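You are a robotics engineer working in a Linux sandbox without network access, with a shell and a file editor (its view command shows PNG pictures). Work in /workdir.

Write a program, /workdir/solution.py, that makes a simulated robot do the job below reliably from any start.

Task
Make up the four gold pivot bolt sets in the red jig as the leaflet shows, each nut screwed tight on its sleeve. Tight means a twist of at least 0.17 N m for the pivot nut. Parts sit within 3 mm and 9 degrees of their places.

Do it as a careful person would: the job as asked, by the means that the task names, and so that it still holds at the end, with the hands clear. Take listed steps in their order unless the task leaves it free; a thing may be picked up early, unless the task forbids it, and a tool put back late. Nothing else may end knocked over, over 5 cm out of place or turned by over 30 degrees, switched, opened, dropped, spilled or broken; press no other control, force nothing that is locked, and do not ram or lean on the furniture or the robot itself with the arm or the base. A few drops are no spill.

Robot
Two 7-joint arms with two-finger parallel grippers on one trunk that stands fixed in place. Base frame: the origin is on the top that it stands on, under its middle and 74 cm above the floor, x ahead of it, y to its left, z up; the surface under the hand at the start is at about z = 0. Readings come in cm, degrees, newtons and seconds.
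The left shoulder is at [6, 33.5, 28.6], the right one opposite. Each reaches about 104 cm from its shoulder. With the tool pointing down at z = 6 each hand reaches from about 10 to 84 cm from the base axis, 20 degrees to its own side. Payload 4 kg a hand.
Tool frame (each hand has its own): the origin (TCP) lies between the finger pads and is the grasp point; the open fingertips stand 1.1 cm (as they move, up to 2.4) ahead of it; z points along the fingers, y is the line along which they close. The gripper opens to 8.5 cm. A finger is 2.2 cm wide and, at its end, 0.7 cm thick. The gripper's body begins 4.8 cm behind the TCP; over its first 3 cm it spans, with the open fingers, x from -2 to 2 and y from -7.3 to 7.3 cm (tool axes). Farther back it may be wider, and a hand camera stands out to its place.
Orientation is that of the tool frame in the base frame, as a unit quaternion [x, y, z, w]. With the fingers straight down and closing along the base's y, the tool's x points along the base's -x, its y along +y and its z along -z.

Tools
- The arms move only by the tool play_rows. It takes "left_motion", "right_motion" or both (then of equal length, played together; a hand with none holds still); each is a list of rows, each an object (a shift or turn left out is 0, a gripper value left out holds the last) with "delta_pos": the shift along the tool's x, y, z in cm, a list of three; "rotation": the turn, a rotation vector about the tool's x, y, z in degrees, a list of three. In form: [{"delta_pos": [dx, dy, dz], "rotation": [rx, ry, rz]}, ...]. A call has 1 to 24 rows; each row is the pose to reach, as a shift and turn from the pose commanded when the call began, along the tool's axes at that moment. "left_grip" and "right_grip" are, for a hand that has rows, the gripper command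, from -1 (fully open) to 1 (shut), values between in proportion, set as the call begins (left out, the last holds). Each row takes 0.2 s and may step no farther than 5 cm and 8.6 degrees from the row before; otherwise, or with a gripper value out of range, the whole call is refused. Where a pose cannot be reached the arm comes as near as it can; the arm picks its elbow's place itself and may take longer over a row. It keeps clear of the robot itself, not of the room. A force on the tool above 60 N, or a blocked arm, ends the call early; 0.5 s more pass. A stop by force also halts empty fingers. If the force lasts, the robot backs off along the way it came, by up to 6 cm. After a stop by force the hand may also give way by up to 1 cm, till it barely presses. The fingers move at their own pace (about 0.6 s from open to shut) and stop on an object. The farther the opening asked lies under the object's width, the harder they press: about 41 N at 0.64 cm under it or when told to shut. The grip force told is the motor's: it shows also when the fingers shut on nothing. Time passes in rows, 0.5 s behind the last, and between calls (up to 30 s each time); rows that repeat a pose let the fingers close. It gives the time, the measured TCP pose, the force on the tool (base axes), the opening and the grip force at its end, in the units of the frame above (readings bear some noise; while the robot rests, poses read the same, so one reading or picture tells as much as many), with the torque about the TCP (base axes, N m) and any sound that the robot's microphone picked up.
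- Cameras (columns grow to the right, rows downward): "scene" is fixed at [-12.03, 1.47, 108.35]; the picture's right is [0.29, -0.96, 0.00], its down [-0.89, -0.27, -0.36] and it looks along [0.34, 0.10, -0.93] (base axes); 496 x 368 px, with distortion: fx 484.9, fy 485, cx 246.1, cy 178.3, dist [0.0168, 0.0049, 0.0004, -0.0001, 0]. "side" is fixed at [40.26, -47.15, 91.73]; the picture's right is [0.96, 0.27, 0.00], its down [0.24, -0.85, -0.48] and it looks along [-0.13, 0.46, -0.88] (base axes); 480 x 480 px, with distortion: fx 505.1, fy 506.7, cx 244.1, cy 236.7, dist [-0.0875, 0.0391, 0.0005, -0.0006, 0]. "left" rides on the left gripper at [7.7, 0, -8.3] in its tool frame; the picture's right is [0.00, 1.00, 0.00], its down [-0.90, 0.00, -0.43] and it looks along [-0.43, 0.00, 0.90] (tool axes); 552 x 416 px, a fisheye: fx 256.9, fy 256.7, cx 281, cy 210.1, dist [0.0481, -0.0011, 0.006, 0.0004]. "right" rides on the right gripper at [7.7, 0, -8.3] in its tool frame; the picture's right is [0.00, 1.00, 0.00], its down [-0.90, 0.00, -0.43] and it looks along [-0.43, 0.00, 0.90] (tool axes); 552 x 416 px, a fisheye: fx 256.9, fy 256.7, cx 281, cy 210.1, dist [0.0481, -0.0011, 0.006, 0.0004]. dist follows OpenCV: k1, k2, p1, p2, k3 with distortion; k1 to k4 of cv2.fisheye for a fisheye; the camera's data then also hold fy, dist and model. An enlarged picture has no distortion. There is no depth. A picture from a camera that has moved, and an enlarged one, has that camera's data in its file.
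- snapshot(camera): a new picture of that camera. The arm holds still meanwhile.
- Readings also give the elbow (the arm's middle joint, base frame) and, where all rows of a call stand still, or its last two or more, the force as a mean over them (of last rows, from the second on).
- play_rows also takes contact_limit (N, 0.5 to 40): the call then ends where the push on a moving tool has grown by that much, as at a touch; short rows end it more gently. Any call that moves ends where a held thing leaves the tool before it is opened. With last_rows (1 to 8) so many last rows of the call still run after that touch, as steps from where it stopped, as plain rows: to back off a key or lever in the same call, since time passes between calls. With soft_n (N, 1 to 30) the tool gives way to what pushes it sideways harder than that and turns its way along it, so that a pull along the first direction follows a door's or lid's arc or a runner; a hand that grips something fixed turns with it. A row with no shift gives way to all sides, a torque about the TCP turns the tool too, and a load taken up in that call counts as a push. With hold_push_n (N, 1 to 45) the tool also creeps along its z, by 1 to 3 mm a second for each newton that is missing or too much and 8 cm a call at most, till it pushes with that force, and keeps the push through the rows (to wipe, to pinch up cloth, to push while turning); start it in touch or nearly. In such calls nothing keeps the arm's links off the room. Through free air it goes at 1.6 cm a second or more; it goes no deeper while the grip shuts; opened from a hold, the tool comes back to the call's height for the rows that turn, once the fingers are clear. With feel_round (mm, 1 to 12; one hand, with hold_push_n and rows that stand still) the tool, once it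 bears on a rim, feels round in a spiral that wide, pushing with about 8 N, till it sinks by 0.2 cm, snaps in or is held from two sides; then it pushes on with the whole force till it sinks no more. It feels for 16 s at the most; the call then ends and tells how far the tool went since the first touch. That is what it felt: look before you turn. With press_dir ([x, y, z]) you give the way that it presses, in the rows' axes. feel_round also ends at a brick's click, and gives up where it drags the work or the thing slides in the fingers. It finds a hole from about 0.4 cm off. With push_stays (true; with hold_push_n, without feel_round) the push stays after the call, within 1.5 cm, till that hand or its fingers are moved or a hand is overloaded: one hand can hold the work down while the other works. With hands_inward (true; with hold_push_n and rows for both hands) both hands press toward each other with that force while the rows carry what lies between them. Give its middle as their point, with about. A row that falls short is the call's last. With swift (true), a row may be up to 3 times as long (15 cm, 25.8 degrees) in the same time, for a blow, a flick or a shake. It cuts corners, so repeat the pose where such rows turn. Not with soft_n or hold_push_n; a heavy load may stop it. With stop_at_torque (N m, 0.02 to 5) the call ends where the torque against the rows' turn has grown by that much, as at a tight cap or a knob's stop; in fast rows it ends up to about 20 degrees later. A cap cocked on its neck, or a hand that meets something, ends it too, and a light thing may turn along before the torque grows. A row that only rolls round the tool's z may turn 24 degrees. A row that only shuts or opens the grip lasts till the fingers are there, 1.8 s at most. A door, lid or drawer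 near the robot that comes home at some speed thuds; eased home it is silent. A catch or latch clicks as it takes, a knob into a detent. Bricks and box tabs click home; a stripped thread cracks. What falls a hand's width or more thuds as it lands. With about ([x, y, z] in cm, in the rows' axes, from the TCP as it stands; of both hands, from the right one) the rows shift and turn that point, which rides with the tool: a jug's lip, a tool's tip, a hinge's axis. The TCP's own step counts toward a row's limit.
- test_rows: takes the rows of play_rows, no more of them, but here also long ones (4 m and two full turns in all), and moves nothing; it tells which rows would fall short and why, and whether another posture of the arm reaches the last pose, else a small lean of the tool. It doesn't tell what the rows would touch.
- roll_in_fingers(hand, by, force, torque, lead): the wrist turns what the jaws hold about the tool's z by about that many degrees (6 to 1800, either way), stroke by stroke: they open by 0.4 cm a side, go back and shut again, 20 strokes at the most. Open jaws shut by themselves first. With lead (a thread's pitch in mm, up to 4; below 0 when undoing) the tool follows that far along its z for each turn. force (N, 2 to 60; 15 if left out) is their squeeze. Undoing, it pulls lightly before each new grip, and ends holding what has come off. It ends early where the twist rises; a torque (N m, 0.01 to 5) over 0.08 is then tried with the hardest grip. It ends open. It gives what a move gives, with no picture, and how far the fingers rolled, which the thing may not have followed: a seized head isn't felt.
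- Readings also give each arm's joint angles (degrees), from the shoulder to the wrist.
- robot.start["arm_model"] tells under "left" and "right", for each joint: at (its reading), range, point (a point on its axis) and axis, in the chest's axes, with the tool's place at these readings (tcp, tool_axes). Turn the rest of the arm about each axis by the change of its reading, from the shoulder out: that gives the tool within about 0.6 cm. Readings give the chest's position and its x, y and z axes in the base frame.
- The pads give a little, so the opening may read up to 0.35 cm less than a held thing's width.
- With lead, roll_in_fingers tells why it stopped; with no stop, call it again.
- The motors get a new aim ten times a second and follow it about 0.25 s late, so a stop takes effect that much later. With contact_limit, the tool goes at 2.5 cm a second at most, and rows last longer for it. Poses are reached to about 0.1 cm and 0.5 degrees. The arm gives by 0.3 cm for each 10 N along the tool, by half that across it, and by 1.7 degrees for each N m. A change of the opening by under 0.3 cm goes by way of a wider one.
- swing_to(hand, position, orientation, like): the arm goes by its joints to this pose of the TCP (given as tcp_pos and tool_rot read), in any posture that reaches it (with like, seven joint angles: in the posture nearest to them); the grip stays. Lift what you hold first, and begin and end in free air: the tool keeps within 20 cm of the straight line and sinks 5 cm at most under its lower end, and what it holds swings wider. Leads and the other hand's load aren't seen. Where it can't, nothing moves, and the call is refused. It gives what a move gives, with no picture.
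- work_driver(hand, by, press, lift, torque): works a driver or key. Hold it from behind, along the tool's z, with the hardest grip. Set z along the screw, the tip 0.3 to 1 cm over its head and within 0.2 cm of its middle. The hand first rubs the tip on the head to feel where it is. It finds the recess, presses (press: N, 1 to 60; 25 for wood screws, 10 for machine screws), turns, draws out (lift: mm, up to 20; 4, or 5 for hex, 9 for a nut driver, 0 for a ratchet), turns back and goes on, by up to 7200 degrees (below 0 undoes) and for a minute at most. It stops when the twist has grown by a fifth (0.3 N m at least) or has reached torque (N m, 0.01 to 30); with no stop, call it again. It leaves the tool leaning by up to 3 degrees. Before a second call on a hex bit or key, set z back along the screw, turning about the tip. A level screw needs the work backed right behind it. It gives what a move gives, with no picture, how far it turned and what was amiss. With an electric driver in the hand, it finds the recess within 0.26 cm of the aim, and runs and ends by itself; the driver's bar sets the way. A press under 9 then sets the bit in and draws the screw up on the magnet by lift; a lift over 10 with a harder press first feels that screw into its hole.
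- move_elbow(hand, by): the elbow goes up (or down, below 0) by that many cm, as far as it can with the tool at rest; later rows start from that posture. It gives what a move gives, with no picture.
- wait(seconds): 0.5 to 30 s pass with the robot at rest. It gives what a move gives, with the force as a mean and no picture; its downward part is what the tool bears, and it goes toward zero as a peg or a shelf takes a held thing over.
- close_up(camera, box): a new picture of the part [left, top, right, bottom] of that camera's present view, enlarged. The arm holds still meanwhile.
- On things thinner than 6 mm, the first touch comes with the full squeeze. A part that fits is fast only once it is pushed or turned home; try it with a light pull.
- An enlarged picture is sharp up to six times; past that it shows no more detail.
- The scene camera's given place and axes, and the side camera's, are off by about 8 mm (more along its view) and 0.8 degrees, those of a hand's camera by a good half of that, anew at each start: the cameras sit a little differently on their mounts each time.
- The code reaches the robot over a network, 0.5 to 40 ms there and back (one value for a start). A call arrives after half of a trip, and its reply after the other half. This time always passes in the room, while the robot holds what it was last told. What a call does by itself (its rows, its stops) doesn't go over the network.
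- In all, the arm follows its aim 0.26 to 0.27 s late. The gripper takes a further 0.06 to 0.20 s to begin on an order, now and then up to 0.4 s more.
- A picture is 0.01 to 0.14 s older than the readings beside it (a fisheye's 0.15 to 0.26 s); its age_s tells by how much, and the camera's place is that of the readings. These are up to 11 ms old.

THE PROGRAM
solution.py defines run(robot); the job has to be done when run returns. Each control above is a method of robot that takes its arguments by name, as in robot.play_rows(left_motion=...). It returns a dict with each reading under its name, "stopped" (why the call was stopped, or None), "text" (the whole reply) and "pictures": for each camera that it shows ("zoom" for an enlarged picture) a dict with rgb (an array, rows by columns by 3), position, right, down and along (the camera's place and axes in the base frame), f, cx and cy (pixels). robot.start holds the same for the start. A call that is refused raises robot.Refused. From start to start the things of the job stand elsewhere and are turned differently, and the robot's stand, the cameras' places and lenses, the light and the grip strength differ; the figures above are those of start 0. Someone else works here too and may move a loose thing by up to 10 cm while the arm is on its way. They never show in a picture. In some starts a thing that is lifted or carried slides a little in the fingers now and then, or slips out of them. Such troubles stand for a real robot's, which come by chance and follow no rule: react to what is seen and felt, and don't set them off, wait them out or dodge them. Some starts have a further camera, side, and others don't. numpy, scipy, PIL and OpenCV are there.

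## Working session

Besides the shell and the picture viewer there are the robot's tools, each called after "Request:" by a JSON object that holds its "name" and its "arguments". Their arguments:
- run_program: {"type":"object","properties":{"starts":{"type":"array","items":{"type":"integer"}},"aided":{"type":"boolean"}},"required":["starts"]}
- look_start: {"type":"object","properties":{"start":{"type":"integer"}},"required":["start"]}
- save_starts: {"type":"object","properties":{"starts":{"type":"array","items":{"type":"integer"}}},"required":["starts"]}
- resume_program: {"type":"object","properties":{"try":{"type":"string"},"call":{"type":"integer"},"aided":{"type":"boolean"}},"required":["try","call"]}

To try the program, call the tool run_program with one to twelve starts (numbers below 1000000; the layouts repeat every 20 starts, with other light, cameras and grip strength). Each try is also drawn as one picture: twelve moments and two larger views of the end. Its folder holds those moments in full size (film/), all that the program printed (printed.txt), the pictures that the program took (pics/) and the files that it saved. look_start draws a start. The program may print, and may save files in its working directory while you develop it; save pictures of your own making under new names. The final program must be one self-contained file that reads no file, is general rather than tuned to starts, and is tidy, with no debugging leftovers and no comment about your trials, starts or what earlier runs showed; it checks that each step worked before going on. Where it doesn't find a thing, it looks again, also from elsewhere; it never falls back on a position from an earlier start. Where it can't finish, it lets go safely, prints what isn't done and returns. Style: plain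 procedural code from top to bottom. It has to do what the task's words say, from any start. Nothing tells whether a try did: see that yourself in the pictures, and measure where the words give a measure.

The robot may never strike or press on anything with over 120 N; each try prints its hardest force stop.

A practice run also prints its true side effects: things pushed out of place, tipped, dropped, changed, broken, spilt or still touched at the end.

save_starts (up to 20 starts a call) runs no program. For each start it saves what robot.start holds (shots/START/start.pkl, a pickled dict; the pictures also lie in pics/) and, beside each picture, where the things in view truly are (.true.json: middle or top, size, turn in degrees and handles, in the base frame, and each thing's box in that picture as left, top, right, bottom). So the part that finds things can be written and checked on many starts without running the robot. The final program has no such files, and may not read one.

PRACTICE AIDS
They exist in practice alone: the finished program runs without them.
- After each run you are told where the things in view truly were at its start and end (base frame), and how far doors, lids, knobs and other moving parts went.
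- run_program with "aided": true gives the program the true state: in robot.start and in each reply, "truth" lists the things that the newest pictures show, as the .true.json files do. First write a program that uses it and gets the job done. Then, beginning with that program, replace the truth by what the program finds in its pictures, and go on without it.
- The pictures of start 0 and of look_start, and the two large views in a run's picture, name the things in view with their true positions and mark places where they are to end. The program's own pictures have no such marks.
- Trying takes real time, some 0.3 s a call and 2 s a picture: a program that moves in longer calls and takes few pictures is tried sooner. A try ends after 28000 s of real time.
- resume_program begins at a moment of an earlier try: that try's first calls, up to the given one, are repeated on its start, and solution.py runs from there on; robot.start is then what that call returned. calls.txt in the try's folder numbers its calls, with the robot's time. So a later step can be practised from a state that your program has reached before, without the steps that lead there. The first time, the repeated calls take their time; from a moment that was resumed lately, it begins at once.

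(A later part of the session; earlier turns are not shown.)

Request:
{"name": "run_program", "arguments": {"starts": [32,33,34,35,37,38,39,40,42,45,56,47], "aided": true}}

```text
start 32: the program ran to its end; ended at 1100 s after 681 calls; force stops 0; side effects: bs sleeve0 is still touched; picture: runs/012_start32/film.png
truly, at the start (base frame, cm): long pivot bolt middle [38.6, 28.4, 4.5], turned 35.0 degrees; pivot washer middle [43.2, -19.7, 2.8], turned -75.0 degrees; black sleeve middle [23.4, 27.8, 3.2], turned 116.0 degrees; short pivot bolt middle [43.0, 9.5, 3.3], turned 88.0 degrees; pivot washer middle [44.6, -24.9, 2.8], turned -75.0 degrees; white sleeve middle [43.4, -6.7, 1.9], turned 120.0 degrees; short pivot bolt middle [11.5, 23.1, 3.3], turned 95.0 degrees; pivot washer middle [46.0, -30.1, 2.8], turned -75.0 degrees; white sleeve middle [21.3, 6.9, 1.9], turned 84.0 degrees; long pivot bolt middle [25.1, 49.3, 4.5], turned -74.0 degrees; pivot washer middle [47.5, -35.3, 2.8], turned -75.0 degrees; black sleeve middle [44.4, 3.9, 3.2], turned -14.0 degrees; pivot nut middle [19.7, 12.9, 0.7], turned 63.0 degrees; pivot nut middle [22.5, -35.0, 0.7], turned 56.0 degrees; pivot nut middle [35.2, -28.7, 0.7], turned -169.0 degrees; pivot nut middle [27.0, -20.3, 0.7], turned -16.0 degrees
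truly, at the end (base frame, cm): long pivot bolt middle [34.0, -3.9, 5.3], turned -30.0 degrees; pivot washer middle [34.0, -3.9, 2.0], turned -89.0 degrees; black sleeve middle [24.1, 31.6, 13.5], turned 168.0 degrees; short pivot bolt middle [34.0, 2.7, 4.1], turned 90.0 degrees; pivot washer middle [34.0, 9.3, 2.0], turned -75.0 degrees; white sleeve middle [34.1, 9.3, 4.0], turned 180.0 degrees; short pivot bolt middle [34.0, 9.3, 4.1], turned -150.0 degrees; pivot washer middle [34.0, 15.9, 2.0], turned -75.0 degrees; white sleeve middle [33.9, 2.7, 4.0], turned 69.0 degrees; long pivot bolt middle [34.0, 15.9, 5.3], turned -149.0 degrees; pivot washer middle [34.0, 2.7, 2.0], turned 90.0 degrees; black sleeve middle [34.0, -3.9, 5.3], turned 31.0 degrees; pivot nut middle [19.7, 12.9, 0.7], turned 63.0 degrees; pivot nut middle [22.5, -35.0, 0.7], turned 56.0 degrees; pivot nut middle [35.2, -28.7, 0.7], turned -169.0 degrees; pivot nut middle [27.0, -20.3, 0.7], turned -16.0 degrees

start 33: the program ran to its end; ended at 1403 s after 816 calls; force stops 0; side effects: none; picture: runs/012_start33/film.png
truly, at the start (base frame, cm): long pivot bolt middle [24.9, 3.5, 4.5], turned -85.0 degrees; pivot washer middle [39.8, -24.0, 2.8], turned -83.0 degrees; black sleeve middle [25.4, 12.6, 3.2], turned -42.0 degrees; short pivot bolt middle [46.3, 7.0, 3.3], turned -36.0 degrees; pivot washer middle [40.4, -29.4, 2.8], turned -83.0 degrees; white sleeve middle [30.4, -38.8, 1.9], turned 135.0 degrees; short pivot bolt middle [28.5, 31.8, 3.3], turned -56.0 degrees; pivot washer middle [41.1, -34.7, 2.8], turned -83.0 degrees; white sleeve middle [15.8, -1.7, 1.9], turned -69.0 degrees; long pivot bolt middle [33.3, 21.5, 4.5], turned -141.0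 degrees; pivot washer middle [41.8, -40.1, 2.8], turned -83.0 degrees; black sleeve middle [43.9, 27.9, 3.2], turned -100.0 degrees; pivot nut middle [41.0, -11.1, 0.7], turned -3.0 degrees; pivot nut middle [20.7, -28.0, 0.7], turned -5.0 degrees; pivot nut middle [23.9, -5.5, 0.7], turned 116.0 degrees; pivot nut middle [42.0, -16.2, 0.7], turned 126.0 degrees
truly, at the end (base frame, cm): long pivot bolt middle [34.0, -8.9, 5.3], turned -93.0 degrees; pivot washer middle [34.0, -2.3, 1.9], turned -86.0 degrees; black sleeve middle [34.0, -8.9, 5.3], turned -99.0 degrees; short pivot bolt middle [34.0, -2.3, 4.1], turned -33.0 degrees; pivot washer middle [34.0, 4.3, 1.9], turned -106.0 degrees; white sleeve middle [34.0, 4.3, 4.0], turned -172.0 degrees; short pivot bolt middle [34.0, 4.3, 4.1], turned -153.0 degrees; pivot washer middle [34.0, 10.9, 1.9], turned -71.0 degrees; white sleeve middle [34.0, -2.3, 4.0], turned -17.0 degrees; long pivot bolt middle [34.0, 10.9, 5.3], turned 147.0 degrees; pivot washer middle [34.0, -8.9, 1.9], turned -87.0 degrees; black sleeve middle [34.0, 10.9, 5.3], turned 160.0 degrees; pivot nut middle [34.0, 10.9, 9.1], turned 64.0 degrees; pivot nut middle [34.0, -8.9, 9.1], turned 104.0 degrees; pivot nut middle [34.0, -2.3, 6.6], turned -68.0 degrees; pivot nut middle [34.0, 4.3, 6.6], turned -123.0 degrees

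start 34: the program ran to its end; ended at 1386 s after 810 calls; force stops 0; side effects: none; picture: runs/012_start34/film.png
truly, at the start (base frame, cm): long pivot bolt middle [48.0, 43.5, 4.5], turned -108.0 degrees; pivot washer middle [43.1, -19.2, 2.8], turned -94.0 degrees; black sleeve middle [26.7, 45.6, 3.2], turned -114.0 degrees; short pivot bolt middle [17.1, 3.0, 3.3], turned -13.0 degrees; pivot washer middle [42.8, -24.6, 2.8], turned -94.0 degrees; white sleeve middle [25.7, -13.4, 1.9], turned 27.0 degrees; short pivot bolt middle [61.0, 29.9, 3.3], turned 107.0 degrees; pivot washer middle [42.4, -30.0, 2.8], turned -94.0 degrees; white sleeve middle [55.5, -40.4, 1.9], turned 35.0 degrees; long pivot bolt middle [43.7, 1.8, 4.5], turned 48.0 degrees; pivot washer middle [42.1, -35.4, 2.8], turned -94.0 degrees; black sleeve middle [17.9, 8.7, 3.2], turned -91.0 degrees; pivot nut middle [23.2, -1.2, 0.7], turned -114.0 degrees; pivot nut middle [35.4, -37.0, 0.7], turned -42.0 degrees; pivot nut middle [27.0, -19.0, 0.7], turned -90.0 degrees; pivot nut middle [44.0, -12.2, 0.7], turned -105.0 degrees
truly, at the end (base frame, cm): long pivot bolt middle [34.0, 10.9, 5.3], turned -153.0 degrees; pivot washer middle [34.0, -8.9, 1.9], turned -99.0 degrees; black sleeve middle [34.1, 10.9, 5.3], turned 133.0 degrees; short pivot bolt middle [34.0, 4.3, 4.1], turned 27.0 degrees; pivot washer middle [34.0, 4.3, 1.9], turned -99.0 degrees; white sleeve middle [34.0, 4.3, 4.0], turned 36.0 degrees; short pivot bolt middle [34.0, -2.3, 4.1], turned -33.0 degrees; pivot washer middle [34.1, 10.9, 1.9], turned -84.0 degrees; white sleeve middle [34.0, -2.4, 4.0], turned 70.0 degrees; long pivot bolt middle [34.0, -8.9, 5.3], turned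 27.0 degrees; pivot washer middle [34.0, -2.3, 1.9], turned -100.0 degrees; black sleeve middle [34.0, -9.0, 5.3], turned -128.0 degrees; pivot nut middle [34.0, -2.3, 6.6], turned -129.0 degrees; pivot nut middle [34.0, 10.9, 9.1], turned 100.0 degrees; pivot nut middle [34.0, -8.9, 9.1], turned 47.0 degrees; pivot nut middle [34.0, 4.3, 6.6], turned -2.0 degrees

start 35: the program ran to its end; ended at 1545 s after 913 calls; force stops 0; side effects: none; picture: runs/012_start35/film.png
truly, at the start (base frame, cm): long pivot bolt middle [15.2, 26.9, 4.5], turned -92.0 degrees; pivot washer middle [35.7, -25.4, 2.8], turned -75.0 degrees; black sleeve middle [49.0, 37.0, 3.2], turned -5.0 degrees; short pivot bolt middle [25.4, 15.3, 3.3], turned 81.0 degrees; pivot washer middle [37.2, -30.6, 2.8], turned -75.0 degrees; white sleeve middle [7.8, -21.7, 1.9], turned 108.0 degrees; short pivot bolt middle [27.0, 29.7, 3.3], turned -93.0 degrees; pivot washer middle [38.6, -35.8, 2.8], turned -75.0 degrees; white sleeve middle [22.1, -34.1, 1.9], turned -176.0 degrees; long pivot bolt middle [18.4, 17.0, 4.5], turned -16.0 degrees; pivot washer middle [40.1, -41.0, 2.8], turned -75.0 degrees; black sleeve middle [36.7, 22.6, 3.2], turned -172.0 degrees; pivot nut middle [45.9, 1.7, 0.7], turned -32.0 degrees; pivot nut middle [24.4, -16.1, 0.7], turned 131.0 degrees; pivot nut middle [42.6, -8.0, 0.7], turned -113.0 degrees; pivot nut middle [17.1, -36.5, 0.7], turned 11.0 degrees
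truly, at the end (base frame, cm): long pivot bolt middle [34.0, 10.9, 5.3], turned -153.0 degrees; pivot washer middle [34.0, -8.9, 1.9], turned -104.0 degrees; black sleeve middle [34.0, -8.9, 5.3], turned -88.0 degrees; short pivot bolt middle [34.0, -2.3, 4.1], turned 87.0 degrees; pivot washer middle [34.1, 10.9, 1.9], turned -94.0 degrees; white sleeve middle [34.0, 4.2, 4.0], turned 159.0 degrees; short pivot bolt middle [34.0, 4.3, 4.1], turned -93.0 degrees; pivot washer middle [34.0, 4.3, 1.9], turned -94.0 degrees; white sleeve middle [34.1, -2.3, 4.0], turned -126.0 degrees; long pivot bolt middle [34.0, -8.9, 5.3], turned -33.0 degrees; pivot washer middle [34.0, -2.4, 1.9], turned 85.0 degrees; black sleeve middle [34.1, 10.9, 5.3], turned -179.0 degrees; pivot nut middle [34.0, -2.3, 6.6], turned 50.0 degrees; pivot nut middle [34.0, -8.9, 9.1], turned -133.0 degrees; pivot nut middle [34.0, 4.3, 6.6], turned -63.0 degrees; pivot nut middle [34.0, 10.9, 9.1], turned 5.0 degrees

start 37: the program ran to its end; ended at 1524 s after 902 calls; force stops 0; side effects: none; picture: runs/012_start37/film.png
truly, at the start (base frame, cm): long pivot bolt middle [16.6, -2.9, 4.5], turned -88.0 degrees; pivot washer middle [34.2, -26.0, 2.8], turned -90.0 degrees; black sleeve middle [32.2, 24.7, 3.2], turned 87.0 degrees; short pivot bolt middle [53.8, 24.5, 3.3], turned -147.0 degrees; pivot washer middle [34.2, -31.4, 2.8], turned -90.0 degrees; white sleeve middle [20.4, -15.0, 1.9], turned -23.0 degrees; short pivot bolt middle [18.7, 9.3, 3.3], turned 139.0 degrees; pivot washer middle [34.2, -36.8, 2.8], turned -90.0 degrees; white sleeve middle [17.1, -31.9, 1.9], turned 31.0 degrees; long pivot bolt middle [35.8, 3.3, 4.5], turned -166.0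 degrees; pivot washer middle [34.1, -42.2, 2.8], turned -90.0 degrees; black sleeve middle [39.2, 35.9, 3.2], turned 22.0 degrees; pivot nut middle [26.4, -33.5, 0.7], turned -149.0 degrees; pivot nut middle [41.3, -29.7, 0.7], turned 173.0 degrees; pivot nut middle [42.2, -1.5, 0.7], turned -57.0 degrees; pivot nut middle [11.8, -17.0, 0.7], turned 92.0 degrees
truly, at the end (base frame, cm): long pivot bolt middle [29.0, 5.9, 5.3], turned -93.0 degrees; pivot washer middle [29.0, -13.9, 1.9], turned -96.0 degrees; black sleeve middle [29.0, 5.9, 5.3], turned 64.0 degrees; short pivot bolt middle [29.0, -7.3, 4.1], turned -153.0 degrees; pivot washer middle [29.0, 5.8, 1.9], turned -95.0 degrees; white sleeve middle [29.0, -7.4, 4.0], turned 60.0 degrees; short pivot bolt middle [29.0, -0.7, 4.1], turned 147.0 degrees; pivot washer middle [29.0, -0.8, 1.9], turned -95.0 degrees; white sleeve middle [29.0, -0.7, 4.0], turned 67.0 degrees; long pivot bolt middle [29.0, -13.9, 5.3], turned 147.0 degrees; pivot washer middle [29.0, -7.4, 1.9], turned 83.0 degrees; black sleeve middle [29.0, -13.9, 5.3], turned -62.0 degrees; pivot nut middle [29.0, -7.3, 6.6], turned -137.0 degrees; pivot nut middle [29.0, -0.7, 6.6], turned -82.0 degrees; pivot nut middle [29.0, -13.9, 9.1], turned 98.0 degrees; pivot nut middle [29.0, 5.9, 9.1], turned 53.0 degrees

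start 38: the program ran to its end; ended at 1469 s after 881 calls; force stops 0; side effects: none; picture: runs/012_start38/film.png
truly, at the start (base frame, cm): long pivot bolt middle [22.8, 30.1, 4.5], turned -51.0 degrees; pivot washer middle [41.3, -38.4, 2.8], turned -86.0 degrees; black sleeve middle [44.9, -2.8, 3.2], turned -135.0 degrees; short pivot bolt middle [53.2, 12.9, 3.3], turned 129.0 degrees; pivot washer middle [41.7, -43.7, 2.8], turned -86.0 degrees; white sleeve middle [20.9, -61.9, 1.9], turned 120.0 degrees; short pivot bolt middle [38.8, 21.6, 3.3], turned 90.0 degrees; pivot washer middle [42.0, -49.1, 2.8], turned -86.0 degrees; white sleeve middle [15.8, -18.3, 1.9], turned 22.0 degrees; long pivot bolt middle [45.5, -17.4, 4.5], turned 162.0 degrees; pivot washer middle [42.3, -54.5, 2.8], turned -86.0 degrees; black sleeve middle [30.5, 1.5, 3.2], turned -114.0 degrees; pivot nut middle [22.8, -7.3, 0.7], turned 65.0 degrees; pivot nut middle [49.2, -38.0, 0.7], turned 115.0 degrees; pivot nut middle [33.9, -33.0, 0.7], turned -5.0 degrees; pivot nut middle [30.2, -38.4, 0.7], turned -124.0 degrees
truly, at the end (base frame, cm): long pivot bolt middle [34.0, -4.1, 5.3], turned -33.0 degrees; pivot washer middle [34.0, -23.9, 1.9], turned -90.0 degrees; black sleeve middle [34.0, -24.0, 5.3], turned -172.0 degrees; short pivot bolt middle [34.0, -17.3, 4.1], turned 147.0 degrees; pivot washer middle [34.0, -4.2, 1.9], turned -74.0 degrees; white sleeve middle [34.1, -10.7, 4.0], turned -96.0 degrees; short pivot bolt middle [34.0, -10.7, 4.1], turned 27.0 degrees; pivot washer middle [34.0, -10.7, 1.9], turned -91.0 degrees; white sleeve middle [34.0, -17.3, 4.0], turned -17.0 degrees; long pivot bolt middle [34.0, -23.9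, 5.3], turned 147.0 degrees; pivot washer middle [34.0, -17.3, 1.9], turned -91.0 degrees; black sleeve middle [34.0, -4.1, 5.3], turned -153.0 degrees; pivot nut middle [34.0, -23.9, 9.1], turned 99.0 degrees; pivot nut middle [34.0, -17.3, 6.6], turned -167.0 degrees; pivot nut middle [34.0, -4.1, 9.1], turned -152.0 degrees; pivot nut middle [34.0, -10.7, 6.6], turned -37.0 degrees

start 39: the program ran to its end; ended at 1433 s after 849 calls; force stops 0; side effects: none; picture: runs/012_start39/film.png
truly, at the start (base frame, cm): long pivot bolt middle [31.5, 30.4, 4.5], turned 11.0 degrees; pivot washer middle [28.4, -14.6, 2.8], turned -65.0 degrees; black sleeve middle [34.0, 25.3, 3.2], turned -86.0 degrees; short pivot bolt middle [10.1, 19.2, 3.3], turned -2.0 degrees; pivot washer middle [30.7, -19.5, 2.8], turned -65.0 degrees; white sleeve middle [40.7, 9.7, 1.9], turned -18.0 degrees; short pivot bolt middle [39.4, 19.3, 3.3], turned -23.0 degrees; pivot washer middle [32.9, -24.4, 2.8], turned -65.0 degrees; white sleeve middle [34.7, 1.5, 1.9], turned 15.0 degrees; long pivot bolt middle [15.7, 35.9, 4.5], turned 142.0 degrees; pivot washer middle [35.2, -29.3, 2.8], turned -65.0 degrees; black sleeve middle [49.7, 43.4, 3.2], turned 172.0 degrees; pivot nut middle [61.7, -20.0, 0.7], turned 168.0 degrees; pivot nut middle [16.0, 5.7, 0.7], turned -109.0 degrees; pivot nut middle [9.5, 3.7, 0.7], turned 76.0 degrees; pivot nut middle [40.3, -7.2, 0.7], turned 121.0 degrees
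truly, at the end (base frame, cm): long pivot bolt middle [29.0, -3.9, 5.3], turned -33.0 degrees; pivot washer middle [29.0, -3.9, 1.9], turned -78.0 degrees; black sleeve middle [29.0, 15.9, 5.3], turned -123.0 degrees; short pivot bolt middle [29.0, 9.3, 4.1], turned -33.0 degrees; pivot washer middle [29.0, 9.2, 1.9], turned -104.0 degrees; white sleeve middle [29.0, 2.7, 4.0], turned -148.0 degrees; short pivot bolt middle [29.0, 2.7, 4.1], turned -33.0 degrees; pivot washer middle [29.0, 15.9, 1.9], turned -105.0 degrees; white sleeve middle [29.0, 9.3, 4.0], turned 96.0 degrees; long pivot bolt middle [29.0, 15.9, 5.3], turned 147.0 degrees; pivot washer middle [29.0, 2.6, 1.9], turned -73.0 degrees; black sleeve middle [28.9, -3.9, 5.3], turned 148.0 degrees; pivot nut middle [29.0, 9.3, 6.6], turned 164.0 degrees; pivot nut middle [29.0, 2.7, 6.6], turned -71.0 degrees; pivot nut middle [29.0, 15.9, 9.1], turned -73.0 degrees; pivot nut middle [29.0, -3.9, 9.1], turned 44.0 degrees

start 40: the program ran to its end; ended at 1611 s after 939 calls; force stops 0; side effects: none; picture: runs/012_start40/film.png
truly, at the start (base frame, cm): long pivot bolt middle [25.8, 35.0, 4.5], turned 147.0 degrees; pivot washer middle [30.3, -14.0, 2.8], turned -99.0 degrees; black sleeve middle [33.2, 31.3, 3.2], turned -73.0 degrees; short pivot bolt middle [34.3, 15.2, 3.3], turned -52.0 degrees; pivot washer middle [29.4, -19.3, 2.8], turned -99.0 degrees; white sleeve middle [6.7, -11.6, 1.9], turned 88.0 degrees; short pivot bolt middle [14.8, 28.1, 3.3], turned -132.0 degrees; pivot washer middle [28.6, -24.7, 2.8], turned -99.0 degrees; white sleeve middle [47.2, -27.8, 1.9], turned -70.0 degrees; long pivot bolt middle [24.9, 41.2, 4.5], turned -46.0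 degrees; pivot washer middle [27.7, -30.0, 2.8], turned -99.0 degrees; black sleeve middle [41.4, 13.6, 3.2], turned 107.0 degrees; pivot nut middle [15.1, -9.6, 0.7], turned -172.0 degrees; pivot nut middle [39.2, -17.4, 0.7], turned 51.0 degrees; pivot nut middle [18.2, 0.2, 0.7], turned -165.0 degrees; pivot nut middle [8.5, -23.6, 0.7], turned -29.0 degrees
truly, at the end (base frame, cm): long pivot bolt middle [29.0, 1.1, 5.3], turned 27.0 degrees; pivot washer middle [29.0, 1.1, 1.9], turned -92.0 degrees; black sleeve middle [29.0, 20.9, 5.3], turned -96.0 degrees; short pivot bolt middle [29.0, 7.7, 4.1], turned 27.0 degrees; pivot washer middle [29.0, 14.3, 1.9], turned -88.0 degrees; white sleeve middle [29.0, 14.3, 4.0], turned -144.0 degrees; short pivot bolt middle [29.0, 14.3, 4.1], turned 27.0 degrees; pivot washer middle [29.1, 20.9, 1.9], turned -77.0 degrees; white sleeve middle [29.0, 7.7, 4.0], turned 6.0 degrees; long pivot bolt middle [29.0, 20.9, 5.3], turned -33.0 degrees; pivot washer middle [29.0, 7.7, 1.9], turned -89.0 degrees; black sleeve middle [29.0, 1.1, 5.3], turned 82.0 degrees; pivot nut middle [29.0, 7.7, 6.6], turned -66.0 degrees; pivot nut middle [29.0, 1.1, 9.1], turned 46.0 degrees; pivot nut middle [29.0, 14.3, 6.6], turned -74.0 degrees; pivot nut middle [29.0, 20.9, 9.1], turned -70.0 degrees

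start 42: the program ran to its end; ended at 2012 s after 1076 calls; force stops 0; side effects: none; picture: runs/012_start42/film.png
truly, at the start (base frame, cm): long pivot bolt middle [15.4, -1.9, 4.5], turned 161.0 degrees; pivot washer middle [35.6, -27.7, 2.8], turned -118.0 degrees; black sleeve middle [18.1, 30.9, 3.2], turned -41.0 degrees; short pivot bolt middle [42.9, 42.5, 3.3], turned -154.0 degrees; pivot washer middle [33.1, -32.5, 2.8], turned -118.0 degrees; white sleeve middle [36.9, -11.6, 1.9], turned 13.0 degrees; short pivot bolt middle [12.9, 9.0, 3.3], turned -14.0 degrees; pivot washer middle [30.6, -37.2, 2.8], turned -118.0 degrees; white sleeve middle [41.7, -12.9, 1.9], turned 176.0 degrees; long pivot bolt middle [28.6, 20.2, 4.5], turned 0.0 degrees; pivot washer middle [28.0, -42.0, 2.8], turned -118.0 degrees; black sleeve middle [35.8, 32.9, 3.2], turned -53.0 degrees; pivot nut middle [35.7, -5.3, 0.7], turned -166.0 degrees; pivot nut middle [16.1, -30.5, 0.7], turned 129.0 degrees; pivot nut middle [43.7, -23.4, 0.7], turned -167.0 degrees; pivot nut middle [54.3, -45.4, 0.7], turned 73.0 degrees
truly, at the end (base frame, cm): long pivot bolt middle [29.0, 5.9, 5.3], turned -153.0 degrees; pivot washer middle [35.6, -27.7, 2.8], turned -118.0 degrees; black sleeve middle [29.0, 5.9, 5.0], turned -92.0 degrees; short pivot bolt middle [29.0, -0.7, 4.1], turned 87.0 degrees; pivot washer middle [33.1, -32.5, 2.8], turned -118.0 degrees; white sleeve middle [29.0, -0.8, 3.7], turned -66.0 degrees; short pivot bolt middle [29.0, -7.3, 4.1], turned 27.0 degrees; pivot washer middle [30.6, -37.2, 2.8], turned -118.0 degrees; white sleeve middle [29.0, -7.4, 3.7], turned 110.0 degrees; long pivot bolt middle [29.0, -13.9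, 5.3], turned -33.0 degrees; pivot washer middle [28.0, -42.0, 2.8], turned -118.0 degrees; black sleeve middle [29.0, -13.9, 5.0], turned -127.0 degrees; pivot nut middle [29.0, -13.9, 8.8], turned 48.0 degrees; pivot nut middle [29.0, 5.9, 8.8], turned -71.0 degrees; pivot nut middle [29.0, -0.7, 6.3], turned -125.0 degrees; pivot nut middle [29.0, -7.3, 6.3], turned -139.0 degrees

start 45: the program ran to its end; ended at 1471 s after 868 calls; force stops 0; side effects: none; picture: runs/012_start45/film.png
truly, at the start (base frame, cm): long pivot bolt middle [11.0, 5.8, 4.5], turned -73.0 degrees; pivot washer middle [32.5, -9.9, 2.8], turned -98.0 degrees; black sleeve middle [33.0, 14.7, 3.2], turned 39.0 degrees; short pivot bolt middle [34.6, -2.7, 3.3], turned -94.0 degrees; pivot washer middle [31.8, -15.3, 2.8], turned -98.0 degrees; white sleeve middle [29.6, -38.7, 1.9], turned 48.0 degrees; short pivot bolt middle [33.7, 39.9, 3.3], turned -21.0 degrees; pivot washer middle [31.0, -20.6, 2.8], turned -98.0 degrees; white sleeve middle [35.1, -43.4, 1.9], turned 176.0 degrees; long pivot bolt middle [32.7, 9.4, 4.5], turned 114.0 degrees; pivot washer middle [30.3, -25.9, 2.8], turned -98.0 degrees; black sleeve middle [20.9, 24.7, 3.2], turned -165.0 degrees; pivot nut middle [23.0, -17.9, 0.7], turned 87.0 degrees; pivot nut middle [32.6, 3.9, 0.7], turned 106.0 degrees; pivot nut middle [15.4, -25.0, 0.7], turned 79.0 degrees; pivot nut middle [52.5, -31.3, 0.7], turned 93.0 degrees
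truly, at the end (base frame, cm): long pivot bolt middle [24.0, 15.9, 5.3], turned -33.0 degrees; pivot washer middle [24.0, -3.9, 1.9], turned -96.0 degrees; black sleeve middle [24.0, 16.0, 5.3], turned 106.0 degrees; short pivot bolt middle [24.0, 2.7, 4.1], turned -93.0 degrees; pivot washer middle [24.0, 9.3, 1.9], turned -87.0 degrees; white sleeve middle [24.0, 9.3, 4.0], turned 69.0 degrees; short pivot bolt middle [24.0, 9.3, 4.1], turned -153.0 degrees; pivot washer middle [24.0, 15.8, 1.9], turned -83.0 degrees; white sleeve middle [24.0, 2.7, 4.0], turned -90.0 degrees; long pivot bolt middle [24.0, -3.9, 5.3], turned 87.0 degrees; pivot washer middle [24.0, 2.7, 1.9], turned -106.0 degrees; black sleeve middle [24.0, -3.9, 5.3], turned 171.0 degrees; pivot nut middle [24.0, 15.9, 9.1], turned 173.0 degrees; pivot nut middle [24.0, 2.7, 6.6], turned -135.0 degrees; pivot nut middle [24.0, 9.3, 6.6], turned 110.0 degrees; pivot nut middle [24.0, -3.9, 9.1], turned 161.0 degrees

start 56: the program ran to its end; ended at 1496 s after 860 calls; force stops 0; side effects: none; picture: runs/012_start56/film.png
truly, at the start (base frame, cm): long pivot bolt middle [21.6, 21.1, 4.5], turned -127.0 degrees; pivot washer middle [30.2, -16.0, 2.8], turned -78.0 degrees; black sleeve middle [27.1, 29.7, 3.2], turned 167.0 degrees; short pivot bolt middle [40.0, 24.1, 3.3], turned -130.0 degrees; pivot washer middle [31.3, -21.3, 2.8], turned -78.0 degrees; white sleeve middle [14.3, -34.8, 1.9], turned 92.0 degrees; short pivot bolt middle [21.2, 55.6, 3.3], turned 166.0 degrees; pivot washer middle [32.4, -26.6, 2.8], turned -78.0 degrees; white sleeve middle [18.7, -24.2, 1.9], turned -168.0 degrees; long pivot bolt middle [16.8, 38.8, 4.5], turned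 -52.0 degrees; pivot washer middle [33.6, -31.9, 2.8], turned -78.0 degrees; black sleeve middle [21.8, 31.1, 3.2], turned 178.0 degrees; pivot nut middle [41.4, 10.9, 0.7], turned 173.0 degrees; pivot nut middle [37.7, 1.9, 0.7], turned -156.0 degrees; pivot nut middle [21.3, -14.7, 0.7], turned -130.0 degrees; pivot nut middle [51.0, -39.2, 0.7], turned -7.0 degrees
truly, at the end (base frame, cm): long pivot bolt middle [29.0, -3.9, 5.3], turned -153.0 degrees; pivot washer middle [29.0, -3.9, 1.9], turned -110.0 degrees; black sleeve middle [29.0, 15.9, 5.3], turned -142.0 degrees; short pivot bolt middle [29.0, 2.7, 4.1], turned 147.0 degrees; pivot washer middle [29.0, 2.7, 1.9], turned -99.0 degrees; white sleeve middle [29.0, 9.3, 4.0], turned 9.0 degrees; short pivot bolt middle [29.0, 9.3, 4.1], turned 27.0 degrees; pivot washer middle [29.0, 9.3, 1.9], turned -108.0 degrees; white sleeve middle [29.0, 2.7, 4.0], turned 168.0 degrees; long pivot bolt middle [29.0, 15.9, 5.3], turned -153.0 degrees; pivot washer middle [29.0, 15.9, 1.9], turned 69.0 degrees; black sleeve middle [29.0, -3.9, 5.3], turned 96.0 degrees; pivot nut middle [29.0, 9.3, 6.6], turned 165.0 degrees; pivot nut middle [29.0, 2.7, 6.6], turned -21.0 degrees; pivot nut middle [29.0, 15.9, 9.1], turned 48.0 degrees; pivot nut middle [29.0, -3.9, 9.1], turned 95.0 degrees

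start 47: the program ran to its end; ended at 1507 s after 896 calls; force stops 0; side effects: none; picture: runs/012_start47/film.png
truly, at the start (base frame, cm): long pivot bolt middle [46.0, -4.7, 4.5], turned 123.0 degrees; pivot washer middle [35.0, -28.3, 2.8], turned -101.0 degrees; black sleeve middle [24.4, 32.8, 3.2], turned -141.0 degrees; short pivot bolt middle [12.1, 17.8, 3.3], turned 119.0 degrees; pivot washer middle [34.0, -33.6, 2.8], turned -101.0 degrees; white sleeve middle [23.7, -0.6, 1.9], turned -121.0 degrees; short pivot bolt middle [47.7, 2.1, 3.3], turned -112.0 degrees; pivot washer middle [32.9, -38.9, 2.8], turned -101.0 degrees; white sleeve middle [16.5, -40.6, 1.9], turned 90.0 degrees; long pivot bolt middle [29.2, 24.8, 4.5], turned 159.0 degrees; pivot washer middle [31.9, -44.2, 2.8], turned -101.0 degrees; black sleeve middle [30.3, 15.1, 3.2], turned 170.0 degrees; pivot nut middle [40.7, -21.4, 0.7], turned 146.0 degrees; pivot nut middle [41.7, -15.0, 0.7], turned 116.0 degrees; pivot nut middle [45.4, -47.2, 0.7], turned 69.0 degrees; pivot nut middle [22.1, -17.3, 0.7], turned -104.0 degrees
truly, at the end (base frame, cm): long pivot bolt middle [34.0, -13.9, 5.3], turned 87.0 degrees; pivot washer middle [34.0, -13.9, 1.9], turned -93.0 degrees; black sleeve middle [34.1, 5.9, 5.3], turned -148.0 degrees; short pivot bolt middle [34.0, -0.7, 4.1], turned 147.0 degrees; pivot washer middle [34.0, 5.9, 1.9], turned -87.0 degrees; white sleeve middle [34.0, -7.3, 4.0], turned 124.0 degrees; short pivot bolt middle [34.0, -7.3, 4.1], turned -153.0 degrees; pivot washer middle [34.0, -7.3, 1.9], turned -91.0 degrees; white sleeve middle [34.0, -0.7, 4.0], turned -159.0 degrees; long pivot bolt middle [34.0, 5.9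, 5.3], turned 87.0 degrees; pivot washer middle [34.0, -0.7, 1.9], turned -82.0 degrees; black sleeve middle [34.0, -14.0, 5.3], turned 146.0 degrees; pivot nut middle [34.0, -0.7, 6.6], turned -29.0 degrees; pivot nut middle [34.0, 5.9, 9.1], turned -82.0 degrees; pivot nut middle [34.0, -7.3, 6.6], turned -155.0 degrees; pivot nut middle [34.0, -13.9, 9.1], turned -17.0 degrees
```

```bash
cd /workdir; dev/ev 012 150 | grep -v "made up and tight"
```

```text
== 012_start32
201:171 travel/rise L  motion=6 t 305.0 [42.96, 9.41, 17.52] stopped in row 6 (left hand): the held thing left the tool
202:## Set 2: the left hand was stopped on its way up.
285:240 travel/swing L swing_to hand=left t 418.7 [42.96, 9.31, 17.49] stopped (left hand): the held thing left the tool
286:## Set 2: the left hand was stopped on its way.
630:493 travel/rise R  motion=6 t 808.9 [23.28, 27.91, 17.6] heard: thud
631:494 travel/swing R swing_to hand=right t 809.7 [23.33, 27.9, 17.61] stopped (right hand): the held thing left the tool
632:## Set 1: the right hand was stopped on its way.
838:## Set 4: there is no free spot for the black sleeve.
883:## Set 1: there is no free spot for the black sleeve.
928:## Set 2: there is no free spot for the black sleeve.
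973:## Set 3: there is no free spot for the black sleeve.
1017:## The hands could not be withdrawn: there is no free spot for the black sleeve.
1018:## Set 1 is not done; it lacks: nut
1019:## Set 2 is not done; it lacks: nut
1020:## Set 3 is not done; it lacks: nut
1021:## Set 4 is not done; it lacks: black sleeve, nut
1022:real 1187 cpu 204
== 012_start33
1020:real 1545 cpu 83
== 012_start34
1000:real 1516 cpu 77
== 012_start35
620:## Set 1: the fingers did not close on the nut.
1038:  placing [ 20.2  -0.7   2.9 105.   24. ] 2.7
1152:real 1655 cpu 88
== 012_start37
594:## Set 1: the fingers did not close on the nut.
998:  placing [ 16.1  -0.2   2.7 120.   12.2] 2.2
1114:real 1626 cpu 83
== 012_start38
701:## Set 2: the fingers did not close on the nut.
1086:real 1567 cpu 80
== 012_start39
126:  no way right [ 61.5 -20.1  16.  270.    0. ] 38
127:  no way right [ 61.5 -20.1  16.  300.    0. ] 38
131:  no way right [ 61.5 -20.1  16.  210.    0. ] 38
132:  no way right [ 61.5 -20.1  16.  180.    0. ] 38
133:  no way right [ 61.5 -20.1  16.  150.    0. ] 38
134:  no way right [ 61.5 -20.1  16.  120.    0. ] 38
135:  no way right [ 61.5 -20.1  16.   90.    0. ] 38
136:  no way right [ 61.5 -14.3  16.9 270.   20. ] 32
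137:  no way right [ 64.4 -15.1  16.9 240.   20. ] 11
138:  no way right [ 66.5 -23.   16.9 150.   20. ] 8
139:  no way right [ 64.4 -25.2  16.9 120.   20. ] 29
140:  no way right [ 61.5 -25.9  16.9  90.   20. ] 37
949:  placing [ 16.2   0.6   2.7 255.   24. ] 2.8
1063:real 1563 cpu 81
== 012_start40
126:  no way right [ 28.8  30.1  18.1 300.  -20. ] 43
538:## Set 2: the fingers did not close on the white sleeve.
1072:  placing [ 16.3  -0.6   2.6 120.   24.1] 3.0
1191:real 1754 cpu 104
== 012_start42
139:  no way right [ 66.  -50.3  15.2  90.    0. ] 42
140:  no way right [ 66.  -50.3  15.2 120.    0. ] 42
141:  no way right [ 66.  -50.3  15.2 150.    0. ] 42
142:  no way right [ 66.  -50.3  15.2 180.    0. ] 42
143:  no way right [ 66.  -50.3  15.2 210.    0. ] 42
144:  no way right [ 66.  -50.3  15.2 240.    0. ] 42
145:  no way right [ 66.  -50.3  15.2  60.    0. ] 42
146:  no way right [ 66.  -50.3  15.2 270.    0. ] 42
147:  no way right [ 66.  -50.3  15.2  30.    0. ] 26
148:  no way right [ 66.  -50.3  15.2 300.    0. ] 24
152:  no way right [ 63.1 -55.3  16.1  60.   20. ] 44
153:  no way right [ 66.  -44.5  16.1 270.   20. ] 43
154:  no way right [ 69.  -45.3  16.1 240.   20. ] 19
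155:  no way right [ 66.  -56.1  16.1  90.   20. ] 16
319:## Set 1: no loose washer is in sight.
336:## Set 1: the washer is not where it was seen.
355:## Set 2: no loose washer is in sight.
374:## Set 3: no loose washer is in sight.
393:## Set 4: no loose washer is in sight.
667:## Set 1: the nut does not take the torque.
740:556 travel/rise R  motion=7 t 965.0 [54.22, -45.42, 14.83] heard: thud
741:557 travel/swing R swing_to hand=right t 966.0 [54.17, -44.88, 14.87] stopped (right hand): the held thing left the tool
742:## Set 2: the right hand was stopped on its way.
912:## Set 2: the nut does not take the torque.
1075:## Set 3: the nut does not take the torque.
1158:  placing [ 16.2  -0.7   2.7 105.   24.2] 3.0
1271:## Set 4: the nut does not take the torque.
1333:real 2176 cpu 67
== 012_start45
953:  placing [ 34.   -0.    2.7 165.   -3.4] 1.1
1076:real 1580 cpu 79
== 012_start47
496:## Set 2: the fingers did not close on the white sleeve.
1110:real 1639 cpu 95
== 012_start56
966:  placing [ 16.   -0.    2.7 135.    0.1] 1.2
1083:real 1636 cpu 80
```

```bash
cd /workdir; grep -n -E "racks|room|SURVEY|examined" runs/012_start42/log.txt | cut -c1-700; dev/lg 012_start42 316 358 170
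```

```text
82:racks [(array([ 28., -78.,   0.]), 0.0), (array([ 32., -35.,   0.]), 0.21), (array([ 53., -82.,   0.]), 0.0)]
83:room 39.25 60.75 [array([56.7, -4.1])]
138:  examined [('nut', array([ 16.2, -30.5,   0.6]), 0.45), ('nut', array([ 16.6, -30.3,   1.2]), 0.38), ('washer', array([ 16. , -30.6,   0.2]), 0.31)] -> ('nut', array([ 16. , -30.6,   0.7]), array([-0., -0.,  1.]), 0.89, 0.56)
163:  examined [('washer', array([ 66. , -50.3,   0.2]), 0.17)] -> None
164:SURVEY missing ['washer', 'washer', 'washer', 'washer'] ['white sleeve [ 41.6 -12.9   2. ] 0.77', 'white sleeve [ 36.8 -11.6   2. ] 0.76', 'short bolt [42.9 42.4  3.2] 0.72', 'black sleeve [35.9 32.8  3.2] 0.71', 'nut [35.6 -5.3  0.6] 0.70', 'long bolt [28.7 20.1  4.5] 0.70', 'nut [ 43.6 -23.4   0.6] 0.69', 'short bolt [13.   9.   3.2] 0.66', 'nut [ 54.2 -45.2   0.6] 0.58', 'black sleeve [18.4 30.7  3.2] 0.57', 'long bolt [15.5 -2.   4.5] 0.57', 'nut [ 16.  -30.6   0.7] 0.89']
804:SURVEY missing [] ['nut [ 43.6 -23.4   0.6] 0.98', 'nut [ 16.  -30.6   0.7] 0.80', 'nut [ 53.8 -45.6   0.6] 0.68']
    truth err [-0.01 -0.08 -0.  ] yaw 0.7 
===== washer 0
242 let_go/set_grip L  n1 grip=0.28 [29.01,5.87,14.72] yl 77.7 -0.2 F [0.3,0.8,0.4] Tz 0.01 w 3.05 q [48,19,-2,117,1,44,52]
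## Set 1: no loose washer is in sight.
===== washer 0
243 let_go/set_grip L  n1 grip=0.28 [29.01,5.86,14.73] yl 77.7 -0.2 F [0.0,-0.4,0.4] Tz -0.03 w 3.05 q [48,19,-2,117,1,44,52]
244 travel/swing L swing_to [29.01,-14.01,16.76] yl 86.1 -0.0 F [-0.2,-0.6,0.1] Tz -0.01 w 3.05 q [63,36,-2,82,1,62,29]
245 travel/set_grip L  n1 grip=-1.0 [28.99,-14.01,16.81] yl 86.0 0.1 F [-0.8,0.4,0.4] Tz 0.0 w 8.52 q [63,36,-2,82,1,62,29]
246 find_in_set/look_into_set pic 50
  fit washer [ 0.03 -0.01 -0.   -0.    0.    0.    0.  ] share 0.45 score 0.62
    truth err [-6.58 13.7  -0.85] yaw  
  fit washer [-0.13  0.09 -0.   -0.   -0.   -0.   -0.  ] share 0.58 score 0.68
    truth err [-6.74 13.8  -0.25] yaw  
247 travel/swing L swing_to [28.69,-14.58,14.78] yl 74.9 24.0 F [0.1,-0.1,0.4] Tz 0.0 w 8.52 q [72,52,0,58,13,90,31]
248 travel/set_grip L  n1 grip=-1.0 [28.66,-14.57,14.79] yl 74.9 24.0 F [-0.1,-0.3,-0.5] Tz 0.02 w 8.52 q [72,52,0,58,13,90,31]
249 go_above/can_reach test {'every row is in reach': ''}
  option left washer [ 28.7 -14.6   4.3  75.   24. ] 22.1
250 pick/locate pic 51
  fit washer [ 0.43 -0.54 -0.    0.   -0.    0.    0.  ] share 0.35 score 0.46
    truth err [-6.32 13.26 -0.25] yaw  
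## Set 1: the washer is not where it was seen.
===== washer 0
251 let_go/set_grip L  n1 grip=-1.0 [28.66,-14.57,14.79] yl 74.9 24.0 F [0.3,0.4,-1.3] Tz 0.0 w 8.52 q [72,52,0,58,13,90,31]
252 travel/swing L swing_to [28.98,-13.94,16.83] yl 85.9 0.0 F [-0.8,0.8,-0.7] Tz -0.01 w 8.52 q [62,36,-3,82,2,62,29]
253 travel/set_grip L  n1 grip=-1.0 [28.99,-13.95,16.83] yl 85.8 0.0 F [-0.1,0.1,-0.3] Tz -0.02 w 8.52 q [62,36,-3,82,2,62,29]
254 find_in_set/look_into_set pic 52
  fit washer [ 0.   -0.02 -0.    0.    0.    0.    0.  ] share 0.47 score 0.60
    truth err [-6.6  13.69 -0.85] yaw  
  fit washer [ 0.09 -0.03 -0.    0.   -0.    0.    0.  ] share 0.47 score 0.65
    truth err [-6.52 13.68  0.65] yaw  
255 travel/swing L swing_to [28.99,-13.99,16.83] yl 176.2 0.1 F [-0.2,-0.2,-0.2] Tz -0.01 w 8.52 q [64,36,1,83,-1,61,-59]
256 travel/set_grip L  n1 grip=-1.0 [29.0,-13.98,16.82] yl 176.2 0.1 F [-0.3,0.3,-0.5] Tz 0.0 w 8.52 q [64,36,1,83,-1,61,-59]
257 find_in_set/look_into_set pic 53
  fit washer [ 0.03 -0.04 -0.   -0.   -0.    0.    0.  ] share 0.44 score 0.74
    truth err [-6.58 13.66 -0.85] yaw  
  fit washer [-0.16 -0.03  0.   -0.   -0.    0.    0.  ] share 0.53 score 0.76
    truth err [-6.77 13.68 -0.55] yaw  
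===== washer 1
258 let_go/set_grip L  n1 grip=-1.0 [29.0,-13.98,16.82] yl 176.2 0.1 F [0.1,0.6,0.0] Tz 0.01 w 8.52 q [64,36,1,83,-1,61,-59]
## Set 2: no loose washer is in sight.
===== washer 1
259 let_go/set_grip L  n1 grip=-1.0 [29.0,-13.98,16.82] yl 176.2 0.1 F [-0.3,0.4,-0.5] Tz -0.01 w 8.52 q [64,36,1,83,-1,61,-59]
260 travel/swing L swing_to [29.01,-7.35,14.29] yl 89.5 0.1 F [0.3,-0.2,0.4] Tz -0.02 w 8.52 q [59,31,-2,97,1,52,29]
```

```bash
cd /workdir; grep -n -E "racks|room" runs/012_start32/log.txt | cut -c1-700; dev/lg 012_start32 770 800 200
```

```text
82:racks [(array([ 33., -74.,   0.]), 0.0), (array([ 35., -57.,   0.]), 0.01), (array([ 46., -28.,   0.]), 0.35), (array([ 58., -72.,   0.]), 0.0)]
83:room 38.75 60.5 [array([59.6,  6.5])]
599 bring_in/lower R  n2 [34.09,2.73,16.1] yl -89.8 -0.0 F [1.3,0.3,0.3] Tz -0.01 w 2.55 q [51,28,-1,98,0,54,38]
600 bring_in/lower R  n3 [33.99,2.73,13.92] yl -89.8 0.1 F [0.2,-0.9,-1.0] Tz 0.0 w 2.55 q [52,30,-1,99,1,50,38]
601 bring_in/lower R  n24 contact=4 [34.05,2.74,6.92] yl -89.8 0.1 F [0.1,0.4,0.1] Tz -0.01 w 2.55 q [51,37,-1,103,1,40,37]
602 bring_in/lower R  n5 contact=4 [33.94,2.73,5.71] yl -90.2 0.2 F [0.2,0.2,0.7] Tz -0.01 w 2.55 q [51,39,-1,104,1,38,37] stopped in row 5 (right hand): the force on the tool changed by as much as wa
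  short by 0.01
603 let_go/set_grip R  n1 grip=0.05 [33.94,2.73,5.7] yl -90.2 0.2 F [0.2,-0.5,0.0] Tz -0.02 w 4.03 q [51,39,-1,104,1,38,37]
604 let_go/rise R  n6 [33.92,2.62,14.77] yl -90.2 0.1 F [0.5,-0.5,0.0] Tz -0.02 w 4.03 q [50,30,-2,99,1,52,37]
605 try_adding/look_into_set pic 115
  fit white sleeve [-0.13  0.03 -0.   -0.   -0.    0.    0.  ] share 0.92 score 0.99
    truth err [-0.03  0.06  0.05] yaw  
===== white sleeve 2
606 let_go/set_grip R  n1 grip=0.05 [33.91,2.61,14.74] yl -90.2 0.2 F [-0.3,0.2,-0.3] Tz 0.01 w 4.03 q [50,30,-2,99,1,52,37]
607 travel/swing R swing_to [43.41,-6.8,14.72] yl -149.9 0.0 F [0.2,-0.9,-0.1] Tz -0.03 w 4.03 q [34,30,0,98,0,52,-4]
608 travel/set_grip R  n1 grip=-1.0 [43.4,-6.85,14.7] yl -149.7 0.1 F [0.1,0.0,-0.1] Tz -0.01 w 8.48 q [34,30,0,98,0,52,-5]
609 go_above/can_reach test {'every row is in reach': ''}
  option right white sleeve [ 43.4  -6.8   3.6 210.    0. ] 2.6
610 pick/locate pic 116
  fit white sleeve [ 0.01  0.12  0.   -0.   -0.   -0.   -0.  ] share 0.99 score 1.00
    truth err [0.01 0.04 0.05] yaw  
611 travel/swing R swing_to [43.43,-6.67,14.7] yl -149.7 0.1 F [0.6,-0.5,0.0] Tz 0.02 w 8.48 q [35,30,0,98,0,52,-5]
612 travel/set_grip R  n1 grip=-1.0 [43.43,-6.68,14.69] yl -149.7 0.1 F [1.0,-0.2,0.3] Tz -0.04 w 8.48 q [35,30,0,98,0,52,-5]
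613 go_above/can_reach test {'every row is in reach': ''}
  option right white sleeve [ 43.4  -6.7   3.6 210.    0. ] 2.6
614 close_on/set_grip R  n1 grip=0.04 [43.43,-6.68,14.69] yl -149.7 0.1 F [1.0,0.0,-0.1] Tz 0.02 w 4.11 q [35,30,0,98,0,52,-5]
615 pick/close_on R  n5 [43.37,-6.63,7.77] yl -150.3 -0.1 F [-0.5,0.3,0.0] Tz 0.04 w 4.11 q [35,36,0,102,0,41,-6]
616 pick/close_on R  n10 contact=6 [43.42,-6.71,3.64] yl -150.3 -0.1 F [-0.2,0.1,-0.7] Tz -0.01 w 4.11 q [35,41,0,104,0,35,-6]
617 close_on/set_grip R  n1 grip=1.0 [43.42,-6.71,3.64] yl -149.7 -0.1 F [0.1,0.7,-0.2] Tz -0.02 w 2.6 q [35,41,0,104,1,35,-5]
618 fetch/pick R  n3 [43.43,-6.63,5.69] yl -150.3 0.1 F [0.0,-0.3,0.2] Tz 0.03 w 2.6 q [35,39,0,103,0,38,-5]
619 travel/rise R  n7 [43.41,-6.63,16.03] yl -150.1 -0.0 F [-0.4,0.6,-0.8] Tz 0.02 w 2.6 q [34,29,-1,97,0,54,-6]
620 travel/swing R swing_to [34.0,9.31,15.99] yl -90.2 -0.2 F [-0.3,0.2,-0.1] Tz 0.0 w 2.6 q [55,34,-2,87,1,58,33]
621 travel/set_grip R  n1 grip=1.0 [34.01,9.3,16.02] yl -90.2 -0.2 F [-0.3,-0.6,0.9] Tz 0.0 w 2.6 q [55,34,-2,87,1,58,33]
```

```bash
cd /workdir; dev/lg 012_start32 812 840 200; grep -n SURVEY runs/012_start32/log.txt | tail -1 | cut -c1-600; grep -n examined runs/012_start32/log.txt | cut -c1-400
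```

```text
629 let_go/rise R  n6 [34.02,9.25,14.73] yl -89.6 0.2 F [-0.3,-0.9,0.2] Tz 0.02 w 4.07 q [55,36,-2,88,2,57,33]
630 try_adding/look_into_set pic 118
  fit white sleeve [ 0.05  0.03  0.    0.   -0.   -0.   -0.  ] share 0.83 score 0.97
    truth err [-0.05  0.06  0.05] yaw  
===== black sleeve 3
631 let_go/set_grip R  n1 grip=0.04 [34.02,9.24,14.68] yl -89.6 0.2 F [-0.5,0.0,0.0] Tz -0.02 w 4.07 q [55,36,-2,88,2,57,33]
632 travel/swing R swing_to [23.81,30.66,14.76] yl -102.4 -32.2 F [1.5,0.8,0.1] Tz -0.02 w 4.07 q [73,38,-1,93,-7,17,11]
633 travel/set_grip R  n1 grip=-1.0 [23.83,30.66,14.75] yl -102.4 -32.2 F [-0.2,-0.5,0.4] Tz -0.02 w 8.52 q [73,38,-1,93,-7,17,11]
634 go_above/can_reach test {'every row is in reach': ''}
  option right black sleeve [ 23.9  30.7   2.9 257.7 -32. ] 23.3
635 pick/locate pic 119
  fit black sleeve [ 0.02  0.05 -0.   -0.   -0.   -0.01  0.  ] share 0.84 score 0.92
    truth err [-0.02  0.08  0.19] yaw  
636 travel/swing R swing_to [23.83,30.66,14.75] yl -102.4 -32.2 F [-0.1,-0.3,0.2] Tz 0.0 w 8.52 q [73,38,-1,93,-7,17,11]
637 travel/set_grip R  n1 grip=-1.0 [23.83,30.66,14.75] yl -102.4 -32.2 F [0.7,0.3,-0.2] Tz 0.0 w 8.52 q [73,38,-1,93,-7,17,11]
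638 go_above/can_reach test {'every row is in reach': ''}
  option right black sleeve [ 23.9  30.7   2.9 257.7 -32. ] 23.3
639 close_on/set_grip R  n1 grip=0.04 [23.92,30.67,14.76] yl -102.4 -32.2 F [-0.1,-0.3,0.0] Tz 0.01 w 4.1 q [72,38,-1,93,-7,17,11]
640 pick/close_on R  n6 [23.86,30.68,6.7] yl -102.4 -32.0 F [0.9,0.9,-0.6] Tz 0.02 w 4.1 q [71,46,-3,96,-7,6,11]
641 pick/close_on R  n16 contact=6 [23.88,30.68,2.94] yl -102.4 -32.0 F [0.4,0.4,0.4] Tz 0.02 w 4.1 q [71,50,-3,96,-6,2,12]
642 close_on/set_grip R  n1 grip=1.0 [23.87,30.68,2.95] yl -102.4 -32.0 F [0.3,-0.1,0.5] Tz -0.03 w 2.54 q [71,50,-3,96,-6,2,12]
643 fetch/pick R  n3 [23.95,30.73,4.94] yl -102.4 -32.0 F [0.2,0.3,-0.2] Tz 0.04 w 2.54 q [71,48,-3,96,-6,4,11]
644 set_down/rise R  n7 [23.87,30.77,15.25] yl -102.4 -32.0 F [-0.5,0.5,0.0] Tz 0.01 w 2.54 q [72,38,-1,92,-6,18,10]
645 set_down/check_hold pic 120
  fit black sleeve [-0.12 -0.04  0.17  0.    0.   -0.    0.  ] share 0.97 score 0.99
    truth err [-0.07  0.07  0.08] yaw  
## Set 4: there is no free spot for the black sleeve.
===== black sleeve 3
646 set_down/check_hold pic 121
707:SURVEY missing [] ['nut [ 27.  -20.3   0.6] 1.09', 'white sleeve [43.4 -6.8  2. ] 1.04', 'nut [ 35.2 -28.5   0.6] 1.03', 'white sleeve [21.2  6.9  2. ] 0.98', 'black sleeve [44.3  3.9  3.2] 0.89', 'nut [19.8 12.7  0.6] 0.78', 'nut [ 22.5 -35.    0.7] 0.68', 'black sleeve [24.1 31.5  1.5] LYING 0.81']
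140:  examined [('nut', array([ 23. , -34.8,   0.6]), 0.39), ('nut', array([ 22.8, -34.4,   1.2]), 0.29)] -> ('nut', array([ 22.5, -35. ,   0.7]), array([-0., -0.,  1.]), 0.75, 0.5)
706:  examined [('black sleeve', array([24. , 31.3,  1.3]), 0.47)] -> ('black sleeve', array([24.1, 31.5,  1.5]), array([ 0.21,  0.98, -0.01]), 0.81, 0.63)
```

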